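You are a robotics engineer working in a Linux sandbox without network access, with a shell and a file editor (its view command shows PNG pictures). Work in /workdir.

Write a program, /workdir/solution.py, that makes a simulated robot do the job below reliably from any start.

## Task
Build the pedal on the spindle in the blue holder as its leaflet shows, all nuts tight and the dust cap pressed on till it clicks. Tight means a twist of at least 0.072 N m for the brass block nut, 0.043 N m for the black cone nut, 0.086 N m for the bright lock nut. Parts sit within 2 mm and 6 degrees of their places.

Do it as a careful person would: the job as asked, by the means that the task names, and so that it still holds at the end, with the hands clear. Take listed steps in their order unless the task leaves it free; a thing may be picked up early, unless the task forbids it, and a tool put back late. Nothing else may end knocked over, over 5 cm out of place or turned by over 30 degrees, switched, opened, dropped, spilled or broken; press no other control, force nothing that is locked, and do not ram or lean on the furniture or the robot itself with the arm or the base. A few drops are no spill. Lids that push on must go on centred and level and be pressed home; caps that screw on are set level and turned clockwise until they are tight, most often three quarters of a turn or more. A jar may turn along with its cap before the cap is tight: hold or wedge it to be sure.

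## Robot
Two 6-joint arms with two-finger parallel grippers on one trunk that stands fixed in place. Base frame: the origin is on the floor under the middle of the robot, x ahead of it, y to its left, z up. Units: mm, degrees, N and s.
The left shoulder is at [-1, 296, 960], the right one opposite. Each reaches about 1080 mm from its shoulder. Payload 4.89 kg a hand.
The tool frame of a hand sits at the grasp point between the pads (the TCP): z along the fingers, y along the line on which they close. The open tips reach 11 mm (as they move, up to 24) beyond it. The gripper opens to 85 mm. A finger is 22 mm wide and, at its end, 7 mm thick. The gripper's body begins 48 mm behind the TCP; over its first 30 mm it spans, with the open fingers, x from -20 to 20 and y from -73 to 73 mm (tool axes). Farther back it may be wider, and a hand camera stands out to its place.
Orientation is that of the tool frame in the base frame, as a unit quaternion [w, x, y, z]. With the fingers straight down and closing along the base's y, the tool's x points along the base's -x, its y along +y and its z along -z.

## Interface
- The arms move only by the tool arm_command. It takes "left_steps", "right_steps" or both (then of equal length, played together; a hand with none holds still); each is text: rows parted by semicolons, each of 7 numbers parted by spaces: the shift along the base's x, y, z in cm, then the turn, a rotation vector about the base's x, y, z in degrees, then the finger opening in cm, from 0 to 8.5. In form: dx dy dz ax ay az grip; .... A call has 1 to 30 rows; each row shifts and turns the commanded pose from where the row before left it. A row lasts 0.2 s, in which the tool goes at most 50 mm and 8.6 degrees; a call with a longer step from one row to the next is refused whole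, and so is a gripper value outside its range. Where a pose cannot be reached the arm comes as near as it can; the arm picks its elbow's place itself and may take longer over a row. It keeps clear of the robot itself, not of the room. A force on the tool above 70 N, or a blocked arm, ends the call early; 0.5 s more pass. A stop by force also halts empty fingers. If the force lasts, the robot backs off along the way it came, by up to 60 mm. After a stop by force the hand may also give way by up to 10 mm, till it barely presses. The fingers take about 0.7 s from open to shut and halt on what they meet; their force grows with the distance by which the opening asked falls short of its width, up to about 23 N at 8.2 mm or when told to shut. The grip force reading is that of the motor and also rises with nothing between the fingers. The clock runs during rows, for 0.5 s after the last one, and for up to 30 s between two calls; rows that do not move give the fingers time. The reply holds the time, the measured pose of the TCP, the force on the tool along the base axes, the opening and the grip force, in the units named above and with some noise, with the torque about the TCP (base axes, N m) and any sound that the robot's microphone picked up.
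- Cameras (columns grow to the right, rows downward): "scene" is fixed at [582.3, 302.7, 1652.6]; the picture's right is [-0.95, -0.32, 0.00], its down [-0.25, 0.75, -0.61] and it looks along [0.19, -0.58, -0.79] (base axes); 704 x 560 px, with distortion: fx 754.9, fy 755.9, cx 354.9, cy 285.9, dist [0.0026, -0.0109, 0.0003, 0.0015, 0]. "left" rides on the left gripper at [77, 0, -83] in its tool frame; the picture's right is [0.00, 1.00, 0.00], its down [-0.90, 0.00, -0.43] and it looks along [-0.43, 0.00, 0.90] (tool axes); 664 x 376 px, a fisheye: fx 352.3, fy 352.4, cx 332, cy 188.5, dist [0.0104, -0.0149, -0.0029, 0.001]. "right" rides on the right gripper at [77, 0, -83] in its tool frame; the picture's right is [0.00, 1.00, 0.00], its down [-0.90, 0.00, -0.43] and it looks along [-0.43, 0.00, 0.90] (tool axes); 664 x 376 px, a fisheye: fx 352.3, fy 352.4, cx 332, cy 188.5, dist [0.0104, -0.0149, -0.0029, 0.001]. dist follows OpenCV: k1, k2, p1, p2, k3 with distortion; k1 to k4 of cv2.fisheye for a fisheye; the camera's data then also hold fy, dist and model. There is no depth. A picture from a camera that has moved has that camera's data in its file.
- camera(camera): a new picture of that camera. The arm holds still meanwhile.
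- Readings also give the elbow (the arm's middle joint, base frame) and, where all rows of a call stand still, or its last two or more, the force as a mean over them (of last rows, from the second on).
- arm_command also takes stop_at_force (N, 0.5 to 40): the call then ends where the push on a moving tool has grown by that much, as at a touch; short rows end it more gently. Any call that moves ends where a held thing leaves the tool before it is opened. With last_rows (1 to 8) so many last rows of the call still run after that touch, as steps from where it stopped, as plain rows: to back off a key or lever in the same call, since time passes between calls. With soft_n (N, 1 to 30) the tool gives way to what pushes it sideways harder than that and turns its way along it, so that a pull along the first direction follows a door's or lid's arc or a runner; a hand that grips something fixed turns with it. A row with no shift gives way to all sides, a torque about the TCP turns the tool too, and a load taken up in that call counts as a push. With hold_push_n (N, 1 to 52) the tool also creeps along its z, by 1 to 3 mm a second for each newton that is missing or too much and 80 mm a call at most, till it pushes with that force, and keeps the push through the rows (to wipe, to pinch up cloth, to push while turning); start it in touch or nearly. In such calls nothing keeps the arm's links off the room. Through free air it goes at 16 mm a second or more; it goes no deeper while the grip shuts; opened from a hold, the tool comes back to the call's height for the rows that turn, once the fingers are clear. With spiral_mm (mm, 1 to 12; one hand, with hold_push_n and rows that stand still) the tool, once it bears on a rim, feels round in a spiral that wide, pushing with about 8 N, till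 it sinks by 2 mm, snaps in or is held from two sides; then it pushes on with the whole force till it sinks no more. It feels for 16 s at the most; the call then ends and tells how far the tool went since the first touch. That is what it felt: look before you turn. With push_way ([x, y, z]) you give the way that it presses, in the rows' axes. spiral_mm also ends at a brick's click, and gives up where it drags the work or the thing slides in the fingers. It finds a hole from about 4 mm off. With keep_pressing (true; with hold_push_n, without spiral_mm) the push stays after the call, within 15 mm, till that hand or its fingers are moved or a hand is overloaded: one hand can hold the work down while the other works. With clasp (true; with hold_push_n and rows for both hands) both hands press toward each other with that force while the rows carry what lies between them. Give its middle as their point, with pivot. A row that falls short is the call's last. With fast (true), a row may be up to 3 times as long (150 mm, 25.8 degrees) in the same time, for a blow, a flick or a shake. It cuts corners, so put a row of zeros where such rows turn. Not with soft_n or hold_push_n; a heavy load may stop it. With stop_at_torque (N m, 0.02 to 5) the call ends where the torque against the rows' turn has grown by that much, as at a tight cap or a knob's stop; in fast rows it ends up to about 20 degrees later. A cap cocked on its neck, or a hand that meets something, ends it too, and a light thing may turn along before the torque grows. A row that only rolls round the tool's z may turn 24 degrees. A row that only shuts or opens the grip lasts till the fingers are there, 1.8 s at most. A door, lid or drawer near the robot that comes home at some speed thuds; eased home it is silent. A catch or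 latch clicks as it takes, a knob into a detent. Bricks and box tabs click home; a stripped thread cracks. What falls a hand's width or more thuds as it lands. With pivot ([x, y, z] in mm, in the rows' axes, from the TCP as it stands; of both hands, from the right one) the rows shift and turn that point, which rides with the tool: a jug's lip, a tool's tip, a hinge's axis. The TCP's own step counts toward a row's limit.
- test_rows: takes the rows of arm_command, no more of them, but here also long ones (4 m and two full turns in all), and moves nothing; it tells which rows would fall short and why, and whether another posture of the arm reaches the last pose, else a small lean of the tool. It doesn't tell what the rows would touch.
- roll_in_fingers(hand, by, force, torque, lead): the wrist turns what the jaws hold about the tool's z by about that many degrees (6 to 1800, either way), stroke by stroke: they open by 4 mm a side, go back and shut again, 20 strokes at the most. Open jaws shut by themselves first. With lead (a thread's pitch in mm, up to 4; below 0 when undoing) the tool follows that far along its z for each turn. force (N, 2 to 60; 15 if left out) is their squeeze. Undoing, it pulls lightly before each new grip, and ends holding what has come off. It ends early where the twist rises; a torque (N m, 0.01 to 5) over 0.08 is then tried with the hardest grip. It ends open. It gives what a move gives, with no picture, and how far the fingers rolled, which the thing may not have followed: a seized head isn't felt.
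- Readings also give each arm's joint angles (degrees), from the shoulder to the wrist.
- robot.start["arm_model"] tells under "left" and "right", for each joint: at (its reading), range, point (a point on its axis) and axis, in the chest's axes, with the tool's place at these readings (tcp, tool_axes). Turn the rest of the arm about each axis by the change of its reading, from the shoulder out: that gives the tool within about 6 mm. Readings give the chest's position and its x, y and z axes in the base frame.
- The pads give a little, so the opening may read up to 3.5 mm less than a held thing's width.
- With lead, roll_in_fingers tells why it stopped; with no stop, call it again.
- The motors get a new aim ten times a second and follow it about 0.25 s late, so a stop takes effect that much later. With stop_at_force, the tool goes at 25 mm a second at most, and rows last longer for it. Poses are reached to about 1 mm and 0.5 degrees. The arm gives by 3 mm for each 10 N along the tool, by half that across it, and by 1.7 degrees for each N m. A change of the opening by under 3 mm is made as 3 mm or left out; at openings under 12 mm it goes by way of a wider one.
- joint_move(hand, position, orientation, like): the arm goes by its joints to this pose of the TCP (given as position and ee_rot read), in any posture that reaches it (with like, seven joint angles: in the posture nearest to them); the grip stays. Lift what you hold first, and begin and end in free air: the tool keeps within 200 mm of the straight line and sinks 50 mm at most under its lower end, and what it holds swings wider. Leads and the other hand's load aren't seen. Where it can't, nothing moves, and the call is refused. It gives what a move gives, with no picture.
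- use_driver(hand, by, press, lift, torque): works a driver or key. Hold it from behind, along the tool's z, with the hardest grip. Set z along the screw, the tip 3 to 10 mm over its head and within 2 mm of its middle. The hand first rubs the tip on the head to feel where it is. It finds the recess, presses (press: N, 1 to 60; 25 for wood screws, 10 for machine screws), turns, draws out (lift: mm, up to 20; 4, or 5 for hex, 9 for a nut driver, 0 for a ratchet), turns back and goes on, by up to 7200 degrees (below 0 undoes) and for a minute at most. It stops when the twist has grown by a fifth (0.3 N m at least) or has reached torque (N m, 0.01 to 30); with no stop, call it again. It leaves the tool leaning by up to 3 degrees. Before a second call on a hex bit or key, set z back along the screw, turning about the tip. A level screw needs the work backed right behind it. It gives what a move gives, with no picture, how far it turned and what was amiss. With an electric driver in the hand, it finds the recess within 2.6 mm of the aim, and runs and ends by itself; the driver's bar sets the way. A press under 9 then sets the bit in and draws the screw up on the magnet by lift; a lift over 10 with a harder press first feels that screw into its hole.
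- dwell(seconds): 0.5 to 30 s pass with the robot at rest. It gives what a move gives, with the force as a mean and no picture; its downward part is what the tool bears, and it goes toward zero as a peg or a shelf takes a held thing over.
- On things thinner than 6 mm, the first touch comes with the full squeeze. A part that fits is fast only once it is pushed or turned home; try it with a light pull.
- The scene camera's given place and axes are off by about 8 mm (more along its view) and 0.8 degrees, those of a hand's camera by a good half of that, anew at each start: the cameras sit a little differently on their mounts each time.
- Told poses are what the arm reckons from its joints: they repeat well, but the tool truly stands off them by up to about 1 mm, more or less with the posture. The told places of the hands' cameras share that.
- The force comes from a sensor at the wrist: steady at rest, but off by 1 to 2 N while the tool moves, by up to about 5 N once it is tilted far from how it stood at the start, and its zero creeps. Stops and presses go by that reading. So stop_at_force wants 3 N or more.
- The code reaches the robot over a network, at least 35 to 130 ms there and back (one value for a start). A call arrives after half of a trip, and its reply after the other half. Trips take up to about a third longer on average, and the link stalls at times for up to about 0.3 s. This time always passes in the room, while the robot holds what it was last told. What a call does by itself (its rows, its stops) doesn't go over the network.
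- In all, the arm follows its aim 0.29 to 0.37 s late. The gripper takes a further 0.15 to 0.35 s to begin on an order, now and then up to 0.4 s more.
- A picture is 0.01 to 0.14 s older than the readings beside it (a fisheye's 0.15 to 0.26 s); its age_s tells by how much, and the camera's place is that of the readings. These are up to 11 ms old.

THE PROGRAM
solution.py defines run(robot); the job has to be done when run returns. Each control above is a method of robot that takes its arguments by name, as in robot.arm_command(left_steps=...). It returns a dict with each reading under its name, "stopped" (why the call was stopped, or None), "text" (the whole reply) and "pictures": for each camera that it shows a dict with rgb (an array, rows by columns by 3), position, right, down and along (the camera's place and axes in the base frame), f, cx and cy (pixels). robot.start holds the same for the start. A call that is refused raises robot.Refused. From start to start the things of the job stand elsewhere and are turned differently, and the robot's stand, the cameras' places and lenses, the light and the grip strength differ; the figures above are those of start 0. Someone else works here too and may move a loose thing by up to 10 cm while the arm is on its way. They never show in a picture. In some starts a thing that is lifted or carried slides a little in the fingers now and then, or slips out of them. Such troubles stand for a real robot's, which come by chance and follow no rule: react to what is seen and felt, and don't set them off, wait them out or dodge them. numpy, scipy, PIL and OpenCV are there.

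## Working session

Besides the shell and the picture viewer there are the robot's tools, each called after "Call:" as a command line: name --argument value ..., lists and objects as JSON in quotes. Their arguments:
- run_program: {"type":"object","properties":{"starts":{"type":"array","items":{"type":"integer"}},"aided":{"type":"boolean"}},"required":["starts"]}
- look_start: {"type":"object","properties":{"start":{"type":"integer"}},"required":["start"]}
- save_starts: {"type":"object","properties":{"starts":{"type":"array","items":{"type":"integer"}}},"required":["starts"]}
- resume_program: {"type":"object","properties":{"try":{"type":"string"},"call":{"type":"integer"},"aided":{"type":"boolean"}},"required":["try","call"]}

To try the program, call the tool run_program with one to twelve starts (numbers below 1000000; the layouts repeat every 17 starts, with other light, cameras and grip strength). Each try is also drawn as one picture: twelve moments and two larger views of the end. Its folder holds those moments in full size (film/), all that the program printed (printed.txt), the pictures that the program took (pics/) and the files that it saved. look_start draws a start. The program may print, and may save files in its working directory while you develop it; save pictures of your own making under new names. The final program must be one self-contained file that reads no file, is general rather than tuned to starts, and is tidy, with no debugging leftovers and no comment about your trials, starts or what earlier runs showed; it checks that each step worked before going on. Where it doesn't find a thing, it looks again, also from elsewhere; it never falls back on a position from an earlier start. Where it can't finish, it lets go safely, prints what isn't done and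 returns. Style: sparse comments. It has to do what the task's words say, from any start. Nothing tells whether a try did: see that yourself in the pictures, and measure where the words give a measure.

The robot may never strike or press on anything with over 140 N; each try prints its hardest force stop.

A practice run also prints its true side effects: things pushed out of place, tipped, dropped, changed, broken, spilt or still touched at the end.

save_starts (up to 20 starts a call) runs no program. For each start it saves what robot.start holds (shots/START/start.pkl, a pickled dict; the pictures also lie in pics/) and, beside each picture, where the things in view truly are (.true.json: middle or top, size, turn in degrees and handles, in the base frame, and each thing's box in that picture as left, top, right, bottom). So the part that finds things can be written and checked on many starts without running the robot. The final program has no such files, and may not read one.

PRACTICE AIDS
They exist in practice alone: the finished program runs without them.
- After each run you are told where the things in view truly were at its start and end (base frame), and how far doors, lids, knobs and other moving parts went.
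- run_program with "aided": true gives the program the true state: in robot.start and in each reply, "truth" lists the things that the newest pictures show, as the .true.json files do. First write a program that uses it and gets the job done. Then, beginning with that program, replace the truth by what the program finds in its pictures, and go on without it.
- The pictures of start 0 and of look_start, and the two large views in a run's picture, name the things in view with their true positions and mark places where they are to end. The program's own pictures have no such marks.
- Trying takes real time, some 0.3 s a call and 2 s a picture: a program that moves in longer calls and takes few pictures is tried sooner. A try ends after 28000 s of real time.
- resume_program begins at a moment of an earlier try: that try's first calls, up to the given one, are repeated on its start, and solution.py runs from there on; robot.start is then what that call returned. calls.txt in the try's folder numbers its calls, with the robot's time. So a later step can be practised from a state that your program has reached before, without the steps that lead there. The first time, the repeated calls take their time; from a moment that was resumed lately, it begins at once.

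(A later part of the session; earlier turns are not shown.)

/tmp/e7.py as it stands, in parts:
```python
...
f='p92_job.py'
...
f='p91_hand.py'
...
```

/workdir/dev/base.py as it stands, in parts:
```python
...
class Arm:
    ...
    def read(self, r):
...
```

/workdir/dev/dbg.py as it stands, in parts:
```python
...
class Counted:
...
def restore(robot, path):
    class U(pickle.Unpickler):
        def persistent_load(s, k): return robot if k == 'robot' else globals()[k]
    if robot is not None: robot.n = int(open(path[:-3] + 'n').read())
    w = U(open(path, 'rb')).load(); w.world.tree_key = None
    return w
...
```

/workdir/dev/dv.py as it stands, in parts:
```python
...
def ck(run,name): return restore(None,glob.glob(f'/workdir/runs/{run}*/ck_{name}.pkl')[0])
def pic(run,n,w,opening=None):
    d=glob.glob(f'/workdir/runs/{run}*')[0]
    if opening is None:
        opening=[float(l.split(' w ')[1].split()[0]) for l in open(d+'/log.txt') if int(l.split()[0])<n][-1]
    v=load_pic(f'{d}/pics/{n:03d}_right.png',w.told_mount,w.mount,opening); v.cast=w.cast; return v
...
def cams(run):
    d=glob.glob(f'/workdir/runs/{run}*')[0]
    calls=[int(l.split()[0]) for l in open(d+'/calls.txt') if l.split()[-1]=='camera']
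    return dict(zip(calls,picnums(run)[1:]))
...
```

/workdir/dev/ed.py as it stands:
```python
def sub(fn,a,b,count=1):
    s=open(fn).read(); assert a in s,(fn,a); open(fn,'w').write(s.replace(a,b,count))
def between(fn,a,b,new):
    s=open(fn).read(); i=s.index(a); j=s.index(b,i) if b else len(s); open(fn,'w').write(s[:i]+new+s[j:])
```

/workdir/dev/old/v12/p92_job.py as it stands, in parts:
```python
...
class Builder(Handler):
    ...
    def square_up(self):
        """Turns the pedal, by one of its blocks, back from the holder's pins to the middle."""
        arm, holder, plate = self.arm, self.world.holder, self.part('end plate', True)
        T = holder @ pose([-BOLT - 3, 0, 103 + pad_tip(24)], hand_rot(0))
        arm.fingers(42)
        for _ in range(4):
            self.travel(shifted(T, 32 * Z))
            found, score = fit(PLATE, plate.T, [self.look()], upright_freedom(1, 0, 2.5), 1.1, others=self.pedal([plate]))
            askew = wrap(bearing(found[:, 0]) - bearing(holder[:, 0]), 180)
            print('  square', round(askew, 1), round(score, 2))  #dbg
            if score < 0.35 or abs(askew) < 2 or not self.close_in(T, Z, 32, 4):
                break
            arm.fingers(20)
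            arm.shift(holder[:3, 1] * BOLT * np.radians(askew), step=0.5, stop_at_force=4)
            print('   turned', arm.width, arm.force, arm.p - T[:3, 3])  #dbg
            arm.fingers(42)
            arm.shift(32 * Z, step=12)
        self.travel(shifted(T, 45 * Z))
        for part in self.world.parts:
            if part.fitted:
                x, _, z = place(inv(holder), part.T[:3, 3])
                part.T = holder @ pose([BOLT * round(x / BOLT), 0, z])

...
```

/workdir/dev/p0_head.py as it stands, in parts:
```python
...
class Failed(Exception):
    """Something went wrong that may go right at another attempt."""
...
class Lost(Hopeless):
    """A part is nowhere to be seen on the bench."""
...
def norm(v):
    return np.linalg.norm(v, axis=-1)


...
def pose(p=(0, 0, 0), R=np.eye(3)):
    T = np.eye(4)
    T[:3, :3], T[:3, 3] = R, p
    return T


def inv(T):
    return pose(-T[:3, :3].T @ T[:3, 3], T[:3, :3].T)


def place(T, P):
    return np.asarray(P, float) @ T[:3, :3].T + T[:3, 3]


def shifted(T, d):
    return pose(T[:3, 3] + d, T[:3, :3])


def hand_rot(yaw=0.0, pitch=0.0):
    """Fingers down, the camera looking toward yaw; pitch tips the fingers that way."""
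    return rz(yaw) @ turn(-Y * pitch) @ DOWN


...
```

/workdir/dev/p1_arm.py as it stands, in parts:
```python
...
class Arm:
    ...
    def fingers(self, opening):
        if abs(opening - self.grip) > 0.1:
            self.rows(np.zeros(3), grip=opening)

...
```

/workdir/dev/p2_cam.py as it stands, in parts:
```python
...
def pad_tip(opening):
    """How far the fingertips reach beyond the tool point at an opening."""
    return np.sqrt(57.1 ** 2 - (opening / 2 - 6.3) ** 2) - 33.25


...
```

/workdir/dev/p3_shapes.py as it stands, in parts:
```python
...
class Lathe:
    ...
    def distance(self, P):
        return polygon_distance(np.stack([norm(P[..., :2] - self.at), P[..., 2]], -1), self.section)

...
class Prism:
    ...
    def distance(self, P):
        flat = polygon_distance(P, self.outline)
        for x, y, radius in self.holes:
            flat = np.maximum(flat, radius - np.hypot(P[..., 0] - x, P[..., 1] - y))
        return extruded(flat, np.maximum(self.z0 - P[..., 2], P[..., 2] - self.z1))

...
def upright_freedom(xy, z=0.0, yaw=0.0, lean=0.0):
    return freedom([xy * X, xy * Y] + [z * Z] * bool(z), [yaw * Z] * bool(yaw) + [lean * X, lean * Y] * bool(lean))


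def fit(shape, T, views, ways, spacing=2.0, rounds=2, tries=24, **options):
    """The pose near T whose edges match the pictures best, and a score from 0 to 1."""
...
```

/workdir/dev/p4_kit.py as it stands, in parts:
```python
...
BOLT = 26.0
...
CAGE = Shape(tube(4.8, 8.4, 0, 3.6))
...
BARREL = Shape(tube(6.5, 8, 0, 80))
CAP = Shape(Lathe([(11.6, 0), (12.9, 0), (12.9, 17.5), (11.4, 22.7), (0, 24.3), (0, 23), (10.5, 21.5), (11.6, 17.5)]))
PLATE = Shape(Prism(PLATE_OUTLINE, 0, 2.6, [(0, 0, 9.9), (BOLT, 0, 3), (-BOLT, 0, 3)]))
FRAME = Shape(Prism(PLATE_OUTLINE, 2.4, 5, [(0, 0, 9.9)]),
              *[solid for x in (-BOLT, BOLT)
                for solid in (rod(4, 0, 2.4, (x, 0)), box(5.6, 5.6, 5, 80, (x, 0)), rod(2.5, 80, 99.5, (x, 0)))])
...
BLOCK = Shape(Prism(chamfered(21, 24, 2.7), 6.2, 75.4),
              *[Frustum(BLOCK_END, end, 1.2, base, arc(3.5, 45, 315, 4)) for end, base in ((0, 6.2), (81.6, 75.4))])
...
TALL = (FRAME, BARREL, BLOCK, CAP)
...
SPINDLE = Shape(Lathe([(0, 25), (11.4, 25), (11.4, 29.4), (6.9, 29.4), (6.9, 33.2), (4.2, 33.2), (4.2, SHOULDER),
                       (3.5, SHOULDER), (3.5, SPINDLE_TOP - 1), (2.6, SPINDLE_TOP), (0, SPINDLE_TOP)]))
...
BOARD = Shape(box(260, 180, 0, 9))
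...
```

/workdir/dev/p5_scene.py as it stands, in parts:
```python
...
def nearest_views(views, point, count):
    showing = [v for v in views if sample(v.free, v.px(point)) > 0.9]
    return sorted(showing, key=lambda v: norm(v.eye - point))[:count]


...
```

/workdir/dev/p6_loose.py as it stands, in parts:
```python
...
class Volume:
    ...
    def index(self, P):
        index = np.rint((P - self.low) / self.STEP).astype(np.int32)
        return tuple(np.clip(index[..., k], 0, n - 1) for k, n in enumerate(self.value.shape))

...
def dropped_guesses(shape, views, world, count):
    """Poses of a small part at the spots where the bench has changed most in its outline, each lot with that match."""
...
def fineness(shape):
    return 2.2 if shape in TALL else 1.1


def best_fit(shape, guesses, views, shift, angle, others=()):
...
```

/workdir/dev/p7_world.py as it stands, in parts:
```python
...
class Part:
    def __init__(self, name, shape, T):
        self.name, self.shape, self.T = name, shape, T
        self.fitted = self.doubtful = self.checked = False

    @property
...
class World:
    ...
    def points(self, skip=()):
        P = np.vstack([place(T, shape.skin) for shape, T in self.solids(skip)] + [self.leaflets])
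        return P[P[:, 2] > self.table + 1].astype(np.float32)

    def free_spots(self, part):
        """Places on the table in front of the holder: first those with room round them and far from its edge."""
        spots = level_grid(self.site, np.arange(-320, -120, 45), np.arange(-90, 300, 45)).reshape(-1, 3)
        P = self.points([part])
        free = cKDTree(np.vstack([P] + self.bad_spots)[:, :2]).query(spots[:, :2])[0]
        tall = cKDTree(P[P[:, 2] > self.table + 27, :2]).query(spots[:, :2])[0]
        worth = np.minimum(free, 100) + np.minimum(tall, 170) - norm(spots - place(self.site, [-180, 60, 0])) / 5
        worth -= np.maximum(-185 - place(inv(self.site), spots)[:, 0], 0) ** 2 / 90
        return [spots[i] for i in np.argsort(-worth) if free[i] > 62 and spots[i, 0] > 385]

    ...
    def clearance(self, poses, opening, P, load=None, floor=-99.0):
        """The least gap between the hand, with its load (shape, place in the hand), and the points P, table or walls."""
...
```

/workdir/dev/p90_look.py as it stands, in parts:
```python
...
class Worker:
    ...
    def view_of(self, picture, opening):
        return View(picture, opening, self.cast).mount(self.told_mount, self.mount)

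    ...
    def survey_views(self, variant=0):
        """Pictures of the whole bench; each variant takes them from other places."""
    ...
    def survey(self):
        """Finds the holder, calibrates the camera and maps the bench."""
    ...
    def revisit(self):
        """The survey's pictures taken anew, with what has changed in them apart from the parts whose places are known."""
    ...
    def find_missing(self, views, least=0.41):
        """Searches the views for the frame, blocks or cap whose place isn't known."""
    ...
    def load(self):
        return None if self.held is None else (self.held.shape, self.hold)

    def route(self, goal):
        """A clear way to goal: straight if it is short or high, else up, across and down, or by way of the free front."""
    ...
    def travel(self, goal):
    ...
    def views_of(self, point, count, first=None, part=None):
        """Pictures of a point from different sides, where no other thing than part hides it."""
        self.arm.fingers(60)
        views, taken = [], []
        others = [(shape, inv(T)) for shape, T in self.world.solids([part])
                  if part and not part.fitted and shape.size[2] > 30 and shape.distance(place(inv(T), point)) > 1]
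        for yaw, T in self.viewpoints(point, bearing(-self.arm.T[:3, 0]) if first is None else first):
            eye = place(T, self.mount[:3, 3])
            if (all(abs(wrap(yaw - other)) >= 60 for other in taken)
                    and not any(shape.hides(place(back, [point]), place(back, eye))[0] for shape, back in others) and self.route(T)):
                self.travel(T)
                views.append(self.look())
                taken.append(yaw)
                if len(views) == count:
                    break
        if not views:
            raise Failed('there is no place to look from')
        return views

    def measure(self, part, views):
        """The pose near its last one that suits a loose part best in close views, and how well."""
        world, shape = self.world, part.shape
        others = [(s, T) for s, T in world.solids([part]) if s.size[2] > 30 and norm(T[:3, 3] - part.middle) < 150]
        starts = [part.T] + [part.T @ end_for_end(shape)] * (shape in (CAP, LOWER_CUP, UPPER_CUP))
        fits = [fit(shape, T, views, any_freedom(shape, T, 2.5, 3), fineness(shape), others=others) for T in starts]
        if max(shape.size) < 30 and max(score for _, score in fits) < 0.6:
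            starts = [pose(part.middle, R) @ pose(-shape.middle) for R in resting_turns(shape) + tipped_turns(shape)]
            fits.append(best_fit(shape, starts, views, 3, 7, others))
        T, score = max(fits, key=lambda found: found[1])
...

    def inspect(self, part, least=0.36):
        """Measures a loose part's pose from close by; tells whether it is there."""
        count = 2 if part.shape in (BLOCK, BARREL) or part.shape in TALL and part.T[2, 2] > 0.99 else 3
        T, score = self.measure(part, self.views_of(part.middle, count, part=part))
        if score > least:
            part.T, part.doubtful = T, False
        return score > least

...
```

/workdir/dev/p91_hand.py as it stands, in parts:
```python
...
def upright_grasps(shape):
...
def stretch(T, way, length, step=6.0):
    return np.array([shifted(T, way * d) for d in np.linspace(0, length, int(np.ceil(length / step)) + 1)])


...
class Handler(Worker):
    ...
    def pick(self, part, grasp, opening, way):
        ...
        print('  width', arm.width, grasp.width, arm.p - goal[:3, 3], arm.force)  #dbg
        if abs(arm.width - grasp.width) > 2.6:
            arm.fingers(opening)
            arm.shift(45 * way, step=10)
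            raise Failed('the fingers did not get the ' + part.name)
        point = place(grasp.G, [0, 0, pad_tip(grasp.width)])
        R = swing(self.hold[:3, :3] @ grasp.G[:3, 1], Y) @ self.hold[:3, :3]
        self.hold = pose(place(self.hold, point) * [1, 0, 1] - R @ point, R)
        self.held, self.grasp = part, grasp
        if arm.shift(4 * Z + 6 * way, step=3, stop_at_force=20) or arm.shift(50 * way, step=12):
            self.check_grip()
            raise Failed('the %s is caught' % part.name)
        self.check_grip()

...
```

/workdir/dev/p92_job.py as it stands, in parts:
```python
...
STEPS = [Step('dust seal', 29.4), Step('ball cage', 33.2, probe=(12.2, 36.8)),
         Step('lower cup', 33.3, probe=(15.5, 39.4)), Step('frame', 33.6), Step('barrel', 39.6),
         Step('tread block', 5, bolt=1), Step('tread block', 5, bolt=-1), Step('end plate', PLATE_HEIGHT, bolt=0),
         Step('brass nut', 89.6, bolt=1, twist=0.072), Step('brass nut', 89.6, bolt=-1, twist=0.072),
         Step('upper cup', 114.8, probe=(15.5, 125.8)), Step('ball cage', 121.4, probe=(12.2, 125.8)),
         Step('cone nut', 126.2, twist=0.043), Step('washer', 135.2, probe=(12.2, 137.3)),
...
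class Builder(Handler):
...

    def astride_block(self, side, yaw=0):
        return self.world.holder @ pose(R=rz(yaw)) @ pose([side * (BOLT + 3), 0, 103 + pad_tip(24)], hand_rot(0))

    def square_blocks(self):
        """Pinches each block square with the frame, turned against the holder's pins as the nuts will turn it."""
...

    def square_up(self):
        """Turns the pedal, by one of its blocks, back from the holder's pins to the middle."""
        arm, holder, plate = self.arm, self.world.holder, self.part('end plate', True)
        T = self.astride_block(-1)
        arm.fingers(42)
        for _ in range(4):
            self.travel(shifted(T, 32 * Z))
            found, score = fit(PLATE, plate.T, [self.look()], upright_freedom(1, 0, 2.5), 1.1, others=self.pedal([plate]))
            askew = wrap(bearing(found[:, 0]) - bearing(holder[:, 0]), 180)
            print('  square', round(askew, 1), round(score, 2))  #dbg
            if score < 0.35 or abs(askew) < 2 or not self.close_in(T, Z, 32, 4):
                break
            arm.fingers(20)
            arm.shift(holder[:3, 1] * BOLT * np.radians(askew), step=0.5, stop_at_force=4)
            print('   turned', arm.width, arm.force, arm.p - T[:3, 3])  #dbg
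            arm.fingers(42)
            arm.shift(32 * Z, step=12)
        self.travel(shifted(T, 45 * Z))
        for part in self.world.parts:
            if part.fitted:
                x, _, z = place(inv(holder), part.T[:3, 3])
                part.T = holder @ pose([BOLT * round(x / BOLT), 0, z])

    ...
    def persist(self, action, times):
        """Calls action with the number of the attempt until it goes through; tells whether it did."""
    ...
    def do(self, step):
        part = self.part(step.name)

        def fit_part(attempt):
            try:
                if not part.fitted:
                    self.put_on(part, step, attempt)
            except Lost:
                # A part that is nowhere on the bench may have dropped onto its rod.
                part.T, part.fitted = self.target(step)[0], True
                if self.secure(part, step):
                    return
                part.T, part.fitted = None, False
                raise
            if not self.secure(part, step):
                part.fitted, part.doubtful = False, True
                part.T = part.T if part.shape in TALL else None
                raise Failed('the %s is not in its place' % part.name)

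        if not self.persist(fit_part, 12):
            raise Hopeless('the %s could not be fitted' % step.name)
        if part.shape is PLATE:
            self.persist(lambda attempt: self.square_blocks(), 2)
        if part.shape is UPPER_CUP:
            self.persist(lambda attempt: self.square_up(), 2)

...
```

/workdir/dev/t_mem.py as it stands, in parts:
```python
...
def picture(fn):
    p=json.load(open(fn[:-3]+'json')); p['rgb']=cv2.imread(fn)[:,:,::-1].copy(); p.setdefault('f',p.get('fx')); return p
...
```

```bash
cd /workdir/dev; mkdir -p old/v13; cp p*_*.py old/v13/; cat > e14.py <<'E'
from ed import *
sub('p7_world.py', """        self.name, self.shape, self.T = name, shape, T
        self.fitted = self.doubtful = self.checked = False
""", """        self.name, self.shape, self.T, self.home = name, shape, T, T
        self.fitted = self.doubtful = self.checked = False
        self.sightings = []  # where it seemed to be since it was last in the hand
""")
sub('p7_world.py', """    def free_spots(self, part):""", '''    def taken(self, part, T):
        """Whether a part at T would have its middle in the spindle or in another part."""
        point = place(T, part.shape.middle)
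        things = [(SPINDLE, self.holder)] + [(p.shape, p.T) for p in self.parts if p is not part and p.T is not None]
        return any(shape.distance(place(inv(at), point)) < 0.3 or norm(place(at, shape.middle) - point) < 5 for shape, at in things)

    def free_spots(self, part):''')
sub('p90_look.py', """            raise Failed('there is no place to look from')
        return views
""", '''            raise Failed('there is no place to look from')
        self.make_room()
        return views

    def make_room(self):
        """Rises until the fingers have room to open and shut."""
        P = self.world.points([self.held])
        for T in stretch(self.arm.T, Z, 120, 20):
            if min(self.world.clearance(T, opening, P) for opening in (0, 30, 85)) >= 7 and self.route(T):
                self.travel(T)
                break
''')
s=open('p90_look.py').read()
s=s[:s.index('    def inspect(self')]+'''    def inspect(self, part, least):
        """Measures a loose part's pose from close by; tells whether it is there."""
        count = 2 if part.shape in (BLOCK, BARREL) or part.shape in TALL and part.T[2, 2] > 0.99 else 3
        T, score = self.measure(part, self.views_of(part.middle, count, part=part))
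        # A small part is easily mistaken, so a place counts for less each time that the hand got nothing there.
        fruitless = sum(norm(point - place(T, part.shape.middle)) < 8 for point in part.sightings)
        if score < least or part.shape not in TALL and (score < least + 0.12 * (fruitless - 1) or self.world.taken(part, T)):
            return False
        part.T, part.doubtful = T, False
        part.sightings.append(part.middle)
        return True

    def at_home(self, part, views):
        """Tells whether a part shows at its place on a board about as plainly as it did in the survey."""
        first = [self.view_of(picture, 85) for picture in self.first_pictures]
        (_, then), (T, now) = (best_fit(part.shape, [part.home], lot, 1, 1) for lot in (first, views))
        print('  home', round(then, 2), round(now, 2), (T - part.home)[:3, 3])  #dbg
        if now <= 0.82 * then:
            return False
        part.T, part.doubtful = shifted(part.home, (T - part.home)[:3, 3] * [1, 1, 0]), False
        return True

    def locate(self, part):
        """Makes sure where a loose part is: from close by where it was last, else by searching the bench."""
        world, last = self.world, part.T
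        if last is not None and self.inspect(part, 0.36 if part.shape in TALL else 0.42):
            return
        for attempt in range(3):
            part.T = None
            views = self.revisit() if attempt < 2 or part.home is not None else self.survey_views(1) + self.survey_views(2)
            for other in world.parts:
                if other.T is not None and not other.fitted and other.home is None:
                    if best_fit(other.shape, [other.T], views, 1.5, 2)[1] < 0.3:
                        other.T = None
            self.find_missing(views, 0.41 - 0.04 * attempt)
            if part.home is None:
                guesses = [part.T]
            elif self.at_home(part, views):
                return
            else:
                found = [(match, *best_fit(part.shape, poses, views, 2, 3)) for match, poses in dropped_guesses(part.shape, views, world, 8)]
                print('  dropped', [(round(match, 2), place(T, part.shape.middle).round().tolist(), round(score, 2)) for match, T, score in found])  #dbg
                guesses = [T for match, T, score in sorted(found, key=lambda f: -f[0] - f[2])
                           if match + score > 0.55 - 0.12 * attempt and not world.taken(part, T)][:3 + attempt]
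            for part.T, least in [(T, 0.34 - 0.03 * attempt) for T in guesses + [last]] + [(part.home, 0.45)] * (attempt == 0):
                if part.T is not None and self.inspect(part, least):
                    return
        part.T, part.sightings = None, []
        raise Lost('the %s was not found' % part.name)


'''
open('p90_look.py','w').write(s)
sub('p91_hand.py', "        self.held, self.grasp = part, grasp\n", "        self.held, self.grasp, part.sightings = part, grasp, []\n")
s=open('p92_job.py').read()
s=s[:s.index('    def astride_block')]+s[s.index('    def square_up'):]
s=s.replace("T = self.astride_block(-1)","T = holder @ pose([-BOLT - 3, 0, 103 + pad_tip(24)], hand_rot(0))")
s=s.replace("""        if part.shape is PLATE:
            self.persist(lambda attempt: self.square_blocks(), 2)
""","")
open('p92_job.py','w').write(s)
E
python e14.py; sed -n 72,82p p5_scene.py; diff old/v12/p92_job.py p92_job.py; diff old/v12/p91_hand.py p91_hand.py; tail -c 200 old/v12/p90_look.py | od -c | tail -3
cat > t_home2.py <<'E'
from dv import *
for run in ('067_start85','067_start87','054_start55'):
    w=ck(run,'survey'); olds=[w.view_of(p,85) for p in w.first_pictures]
    C=cams(run); n0=int(open(f'/workdir/runs/{run}/ck_survey.n').read())
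    pairs={}
    for c,n in C.items():
        if c<=n0: continue
        p=json.load(open(f'/workdir/runs/{run}/pics/{n:03d}_right.json'))
        for k,o in enumerate(olds):
            if k not in pairs and norm(np.array(p['position'])-o.picture['position'])<3 and np.dot(p['right'],o.picture['right'])>.999 and np.dot(p['along'],o.picture['along'])>.999:
                pairs[k]=pic(run,n,w,85)
    print(run)
    for part in w.world.parts[:12]:
        part.home=part.T; print('%-10s'%part.name,w.world.taken(part,part.T),end=''); w.at_home(part,list(pairs.values()))
E
timeout 300 python t_home2.py
```

```text
                 for T in options]
        quality = [np.minimum(mark, 0.3).mean() for mark in marks]
        if not options or max(quality) < 0.15:
            return None
        T = options[int(np.argmax(quality))]
        T, score = fit(BOARD, T, nearest_views(views, T[:3, 3], 8), upright_freedom(4, 1, 2), spacing=8)
        found.append((stands, parts, shifted(T, Z * (site[2, 3] - T[2, 3]))))
    return found


def find_wall(views, site, side):
108c108
<         at = lambda z, d=0, yaw=0: shifted(seat, Z * (z - seat[2, 3]) + d) @ pose(R=rz(yaw)) @ inv(self.hold)
---
>         at = lambda z, d=0: shifted(seat, Z * (z - seat[2, 3]) + d) @ inv(self.hold)
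112c112
<         def descend(to, d=0, yaw=0, force=3.5):
---
>         def descend(to, d=0, force=3.5):
117c117
<             stopped = arm.follow(np.array([arm.T] + [at(z, d, yaw) for z in heights[1:] or heights]), stop_at_force=force)
---
>             stopped = arm.follow(np.array([arm.T] + [at(z, d) for z in heights[1:] or heights]), stop_at_force=force)
145,146c145
<                 yaw = (0, 2.5, -2.5)[number % 3] * (shape is BLOCK and not on_tip)
<                 arm.line(at(stuck + lift, d, yaw))
---
>                 arm.line(at(stuck + lift, d))
151c150
<                 descend(max(stuck - 3.5, end - 2), d, yaw)
---
>                 descend(max(stuck - 3.5, end - 2), d)
154c153
<                     seat = shifted(seat, d) @ pose(R=rz(yaw))
---
>                     seat = shifted(seat, d)
230,231c229,230
<                     met = arm.shift(-6.5 * np.sign(low @ T[:3, 1]) * T[:3, 1], step=0.8, stop_at_force=3)
<                     print('  nudge', skew, lean, round(hand_yaw(T)), bool(met), arm.p - T[:3, 3], arm.force)  #dbg
---
>                     arm.shift(-6.5 * np.sign(low @ T[:3, 1]) * T[:3, 1], step=0.8, stop_at_force=3)
>                     print('  nudge', skew, lean, round(hand_yaw(T)), arm.p - T[:3, 3], arm.force)  #dbg
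269c269
<         self.held, self.grasp = part, grasp
---
>         self.held, self.grasp, part.sightings = part, grasp, []
331,333c331
<         view = self.look()
<         Q = self.measure_hold(view)
<         show('stand', view, [(part.shape, Q)])  #dbg
---
>         self.measure_hold(self.look())
335,336c333,334
<         touched = arm.line(shifted(plan[1], -9 * Z) @ inv(self.hold), step=1.2, stop_at_force=3)
<         print('  set', bool(touched), (arm.T @ self.hold)[:3, 3] - plan[1][:3, 3], 'tilt', angle_between(plan[1][:3, 2], Z).round(), angle_between(plan[2][:3, 2], Z).round())  #dbg
---
>         arm.line(shifted(plan[1], -9 * Z) @ inv(self.hold), step=1.2, stop_at_force=3)
>         print('  set', (arm.T @ self.hold)[:3, 3] - plan[1][:3, 3], 'tilt', angle_between(plan[1][:3, 2], Z).round(), angle_between(plan[2][:3, 2], Z).round())  #dbg
0000260   n   o   t       f   o   u   n   d   '       %       p   a   r
0000300   t   .   n   a   m   e   )  \n
0000310
067_start85
dust seal  False  home 0.49 0.27 [ 0.28 -0.87  0.18]
ball cage  False  home 0.41 0.38 [-0.4   0.46 -1.97]
ball cage  False  home 0.37 0.38 [-0.33  0.92 -1.24]
lower cup  False  home 0.46 0.44 [-0.75  0.57  0.64]
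upper cup  False  home 0.45 0.44 [ 0.17 -0.56 -0.46]
washer     False  home 0.45 0.45 [-0.43  0.45 -0.5 ]
cone nut   False  home 0.54 0.52 [-0.17  0.08 -1.17]
lock nut   False  home 0.46 0.45 [-0.33  0.35 -0.16]
barrel     False  home 0.48 0.48 [-0.79 -1.13 -0.49]
end plate  False  home 0.69 0.7 [-1.96  0.1   0.22]
brass nut  False  home 0.48 0.48 [-1.05 -1.   -0.45]
brass nut  False  home 0.5 0.48 [-0.91 -1.44 -0.19]
067_start87
dust seal  False  home 0.52 0.24 [ 0.27 -1.56  1.13]
ball cage  False  home 0.42 0.39 [-0.1  -0.98 -2.83]
ball cage  False  home 0.35 0.34 [-0.09 -0.17 -0.52]
lower cup  False  home 0.45 0.43 [-0.27 -1.1  -0.73]
upper cup  False  home 0.4 0.38 [-0.58 -0.89  0.89]
washer     False  home 0.44 0.42 [-0.37  0.23 -0.47]
cone nut   False  home 0.55 0.55 [ 0.03 -0.11 -1.42]
lock nut   False  home 0.43 0.44 [-0.1   0.01 -0.28]
barrel     False  home 0.49 0.5 [-0.17  0.13 -1.32]
end plate  False  home 0.68 0.69 [-2.24 -0.13  0.23]
brass nut  False  home 0.44 0.45 [-1.31 -1.34 -0.95]
brass nut  False  home 0.45 0.41 [-0.95 -1.12 -0.94]
054_start55
dust seal  False  home 0.55 0.32 [ 0.69 -0.29  1.04]
ball cage  False  home 0.46 0.3 [0.67 0.83 1.72]
ball cage  False  home 0.42 0.39 [ 0.01  0.67 -2.51]
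lower cup  False  home 0.49 0.38 [-0.21  0.78 -5.53]
upper cup  False  home 0.48 0.49 [-0.03 -0.49 -0.58]
washer     False  home 0.48 0.49 [-0.2   0.29 -1.09]
cone nut   False  home 0.58 0.6 [-0.19  0.21 -1.41]
lock nut   False  home 0.5 0.5 [-0.38  0.66 -0.05]
barrel     False  home 0.49 0.12 [ 0.89  0.45 -0.93]
end plate  False  home 0.73 0.11 [ 0.22  3.89 -0.95]
brass nut  False  home 0.54 0.19 [-0.58 -0.5  -0.22]
brass nut  False  home 0.54 0.23 [ 0.78  1.04 -0.2 ]
```

```bash
cd /workdir/dev; cat > e15.py <<'E'
from ed import *
sub('p90_look.py', "        (_, then), (T, now) = (best_fit(part.shape, [part.home], lot, 1, 1) for lot in (first, views))\n",
"""        lots = [nearest_views(lot, part.home[:3, 3], 6) or lot for lot in (first, views)]
        (_, then), (T, now) = (fit(part.shape, part.home, lot, upright_freedom(1), fineness(part.shape)) for lot in lots)
""")
sub('p90_look.py', "        part.T, part.doubtful = shifted(part.home, (T - part.home)[:3, 3] * [1, 1, 0]), False\n", "        part.T, part.doubtful = T, False\n")
sub('p90_look.py', "0.82 * then", "0.8 * then")
sub('p5_scene.py', "        T, score = fit(BOARD,", "        T, _ = fit(BOARD,")
s=open('p90_look.py').read().rstrip()+'\n'; open('p90_look.py','w').write(s)
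E
python e15.py; timeout 300 python t_home2.py | tail -13; cat mk.py; cat > x13.py <<'E'
def run(robot):
    robot=Counted(robot,limit=400)
    w=restore(robot,'/workdir/runs/067_start87/ck_seal.pkl'); w.__class__=Builder; w.arm.clicked=False
    v=restore(None,'/workdir/runs/067_start87/ck_prep.pkl')
    for p,q in zip(w.world.parts,v.world.parts): p.home,p.sightings=(None if p.shape in (FRAME,BLOCK,CAP) else q.T),[]
    w.make_room(); print('room',w.arm.p)
    part=w.part('ball cage')
    goal=shifted(part.T@upright_grasps(CAGE)[48].G,45*Z); w.arm.fingers(26); print('route',w.route(goal) is not None)
    part.T=None
    w.do(STEPS[1]); print('DONE')
E
python mk.py x13.py
```

```text
054_start55
dust seal  False  home 0.54 0.31 [ 0.8  -1.07  0.  ]
ball cage  False  home 0.45 0.29 [ 1.05 -0.04  0.  ]
ball cage  False  home 0.4 0.38 [-0.29  1.28  0.  ]
lower cup  False  home 0.5 0.26 [-0.34 -0.48  0.  ]
upper cup  False  home 0.48 0.49 [-0.1  -0.24  0.  ]
washer     False  home 0.47 0.47 [-0.52  0.97  0.  ]
cone nut   False  home 0.56 0.58 [-0.52  0.83  0.  ]
lock nut   False  home 0.5 0.5 [-0.41  0.71  0.  ]
barrel     False  home 0.48 0.12 [-1.51  1.57  0.  ]
end plate  False  home 0.72 0.11 [-0.74  3.53  0.  ]
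brass nut  False  home 0.53 0.19 [-0.7  -0.52  0.  ]
brass nut  False  home 0.53 0.23 [0.73 1.03 0.  ]
import glob,sys
src=''.join(open(f).read() for f in sorted(glob.glob('/workdir/dev/p[0-9]*_*.py')))
if len(sys.argv)>1:
    src=src.replace('def run(robot)','def final_run(robot)')+'\n'+open('/workdir/dev/dbg.py').read()+'\nARGS=%r\n'%sys.argv[2:]+open('/workdir/dev/'+sys.argv[1]).read()
else:
    src=''.join(l for l in src.splitlines(True) if not l.rstrip().endswith('#dbg'))
compile(src,'s','exec'); open('/workdir/solution.py','w').write(src.rstrip()+'\n')
```

Call:
resume_program --try "067_start87" --call 108

```text
start 87: the program ran to its end; ended at 310 s after 103 calls; force stops 0; side effects: none; picture: runs/068_start87/film.png
truly, at the start (base frame, mm): dust seal middle [485.0, -507.0, 759.0], turned -89.0 degrees; ball cage middle [484.0, -442.0, 759.0], turned -89.0 degrees; ball cage middle [608.0, -376.0, 759.0], turned -89.0 degrees; pedal cup middle [548.0, -507.0, 762.0], turned -89.0 degrees; pedal cup middle [547.0, -442.0, 758.0], turned -89.0 degrees; pedal cage frame middle [794.0, -263.0, 790.0], turned 174.0 degrees; chrome barrel middle [664.0, -167.0, 792.0], turned -87.0 degrees; tread block middle [607.0, -279.0, 781.0], turned -92.0 degrees; tread block middle [724.0, -303.0, 781.0], turned -110.0 degrees; outer end plate middle [729.0, -66.0, 759.0], turned -87.0 degrees; spindle washer middle [610.0, -506.0, 758.0], turned -89.0 degrees; brass block nut middle [602.0, -43.0, 761.0], turned -87.0 degrees; brass block nut middle [606.0, -103.0, 761.0], turned -87.0 degrees; black cone nut middle [609.0, -441.0, 761.0], turned -89.0 degrees; bright lock nut middle [674.0, -496.0, 760.0], turned -89.0 degrees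; black dust cap middle [406.0, -135.0, 752.0], turned -145.0 degrees
truly, at the end (base frame, mm): dust seal middle [675.0, -264.0, 772.0], turned -105.0 degrees; ball cage middle [675.0, -265.0, 776.0], turned -104.0 degrees; ball cage middle [608.0, -376.0, 759.0], turned -90.0 degrees; pedal cup middle [547.0, -507.0, 762.0], turned -90.0 degrees; pedal cup middle [546.0, -442.0, 758.0], turned -90.0 degrees; pedal cage frame middle [794.0, -263.0, 790.0], turned 174.0 degrees; chrome barrel middle [664.0, -167.0, 792.0], turned -87.0 degrees; tread block middle [607.0, -279.0, 781.0], turned -92.0 degrees; tread block middle [724.0, -303.0, 781.0], turned -110.0 degrees; outer end plate middle [729.0, -66.0, 759.0], turned -87.0 degrees; spindle washer middle [609.0, -506.0, 758.0], turned -90.0 degrees; brass block nut middle [602.0, -43.0, 761.0], turned -87.0 degrees; brass block nut middle [606.0, -103.0, 761.0], turned -87.0 degrees; black cone nut middle [608.0, -441.0, 761.0], turned -90.0 degrees; bright lock nut middle [674.0, -496.0, 760.0], turned -90.0 degrees; black dust cap middle [406.0, -135.0, 752.0], turned -145.0 degrees
room [ 659.6 -261.9  928.6]
route True
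  home 0.37 0.36 [-1.04  0.78  0.  ]
  choose ball cage 312 (1.2, 16.4, 'pitch', -35, 'on pad', array([-7.5,  0. , -2.4]), 90, 26.4, array([0., 0., 1.]))
  pre ball cage [ 0.81 -2.18  0.  ] 0.77
  width 16.4 16.4 [ 0.2  -0.36 -0.62] [1.43 0.4  1.08]
  inhand [-2.71  0.24  0.  ] [0. 0.] 0.55 [-2.71  0.27  0.  ] [-2.7 -0. ] 0.56
  rod 28 [-0.17 -1.13] 0.53
  lower 36.7 end 37.2 [0.06 0.07] [2.2 0.5 1.2]
  probe ball cage 1.2 [1.7 0.7 1.9] 12.4
DONE
```

```bash
cd /workdir/dev; cat > e16.py <<'E'
from ed import *
sub('p90_look.py', """        (_, then), (T, now) = (fit(part.shape, part.home, lot, upright_freedom(1), fineness(part.shape)) for lot in lots)
        print('  home', round(then, 2), round(now, 2), (T - part.home)[:3, 3])  #dbg
        if now <= 0.8 * then:
            return False
        part.T, part.doubtful = T, False
        return True
""", """        then, now = (fit(part.shape, part.home, lot, upright_freedom(1), fineness(part.shape))[1] for lot in lots)
        print('  home', round(then, 2), round(now, 2))  #dbg
        return now > 0.8 * then
""")
sub('p90_look.py', '"""Tells whether a part shows', '"""Whether a part shows')
sub('p90_look.py', """            elif self.at_home(part, views):
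                return
""", """            elif self.at_home(part, views):
                part.T, part.doubtful = part.home, False
                return
""")
E
python e16.py; grep -n "\.T\[2, 3\] *=\|\.T\[:.*\] *[-+]\?= " p*_*.py | head; python mk.py; mkdir -p old/v14; cp p*_*.py old/v14/; cd ..; python -m pyflakes solution.py 2>&1 | head; grep -c dbg solution.py; wc -l solution.py; rm -rf runs/067_start{94,80,88,84,95,91}/pics; df -h /workdir | tail -1
```

```text
p92_job.py:347:        nut.T[2, 3] = floor
python3.13: No module named pyflakes
0
2303 solution.py
/dev/vda        252G   16G   66G  20% /
```

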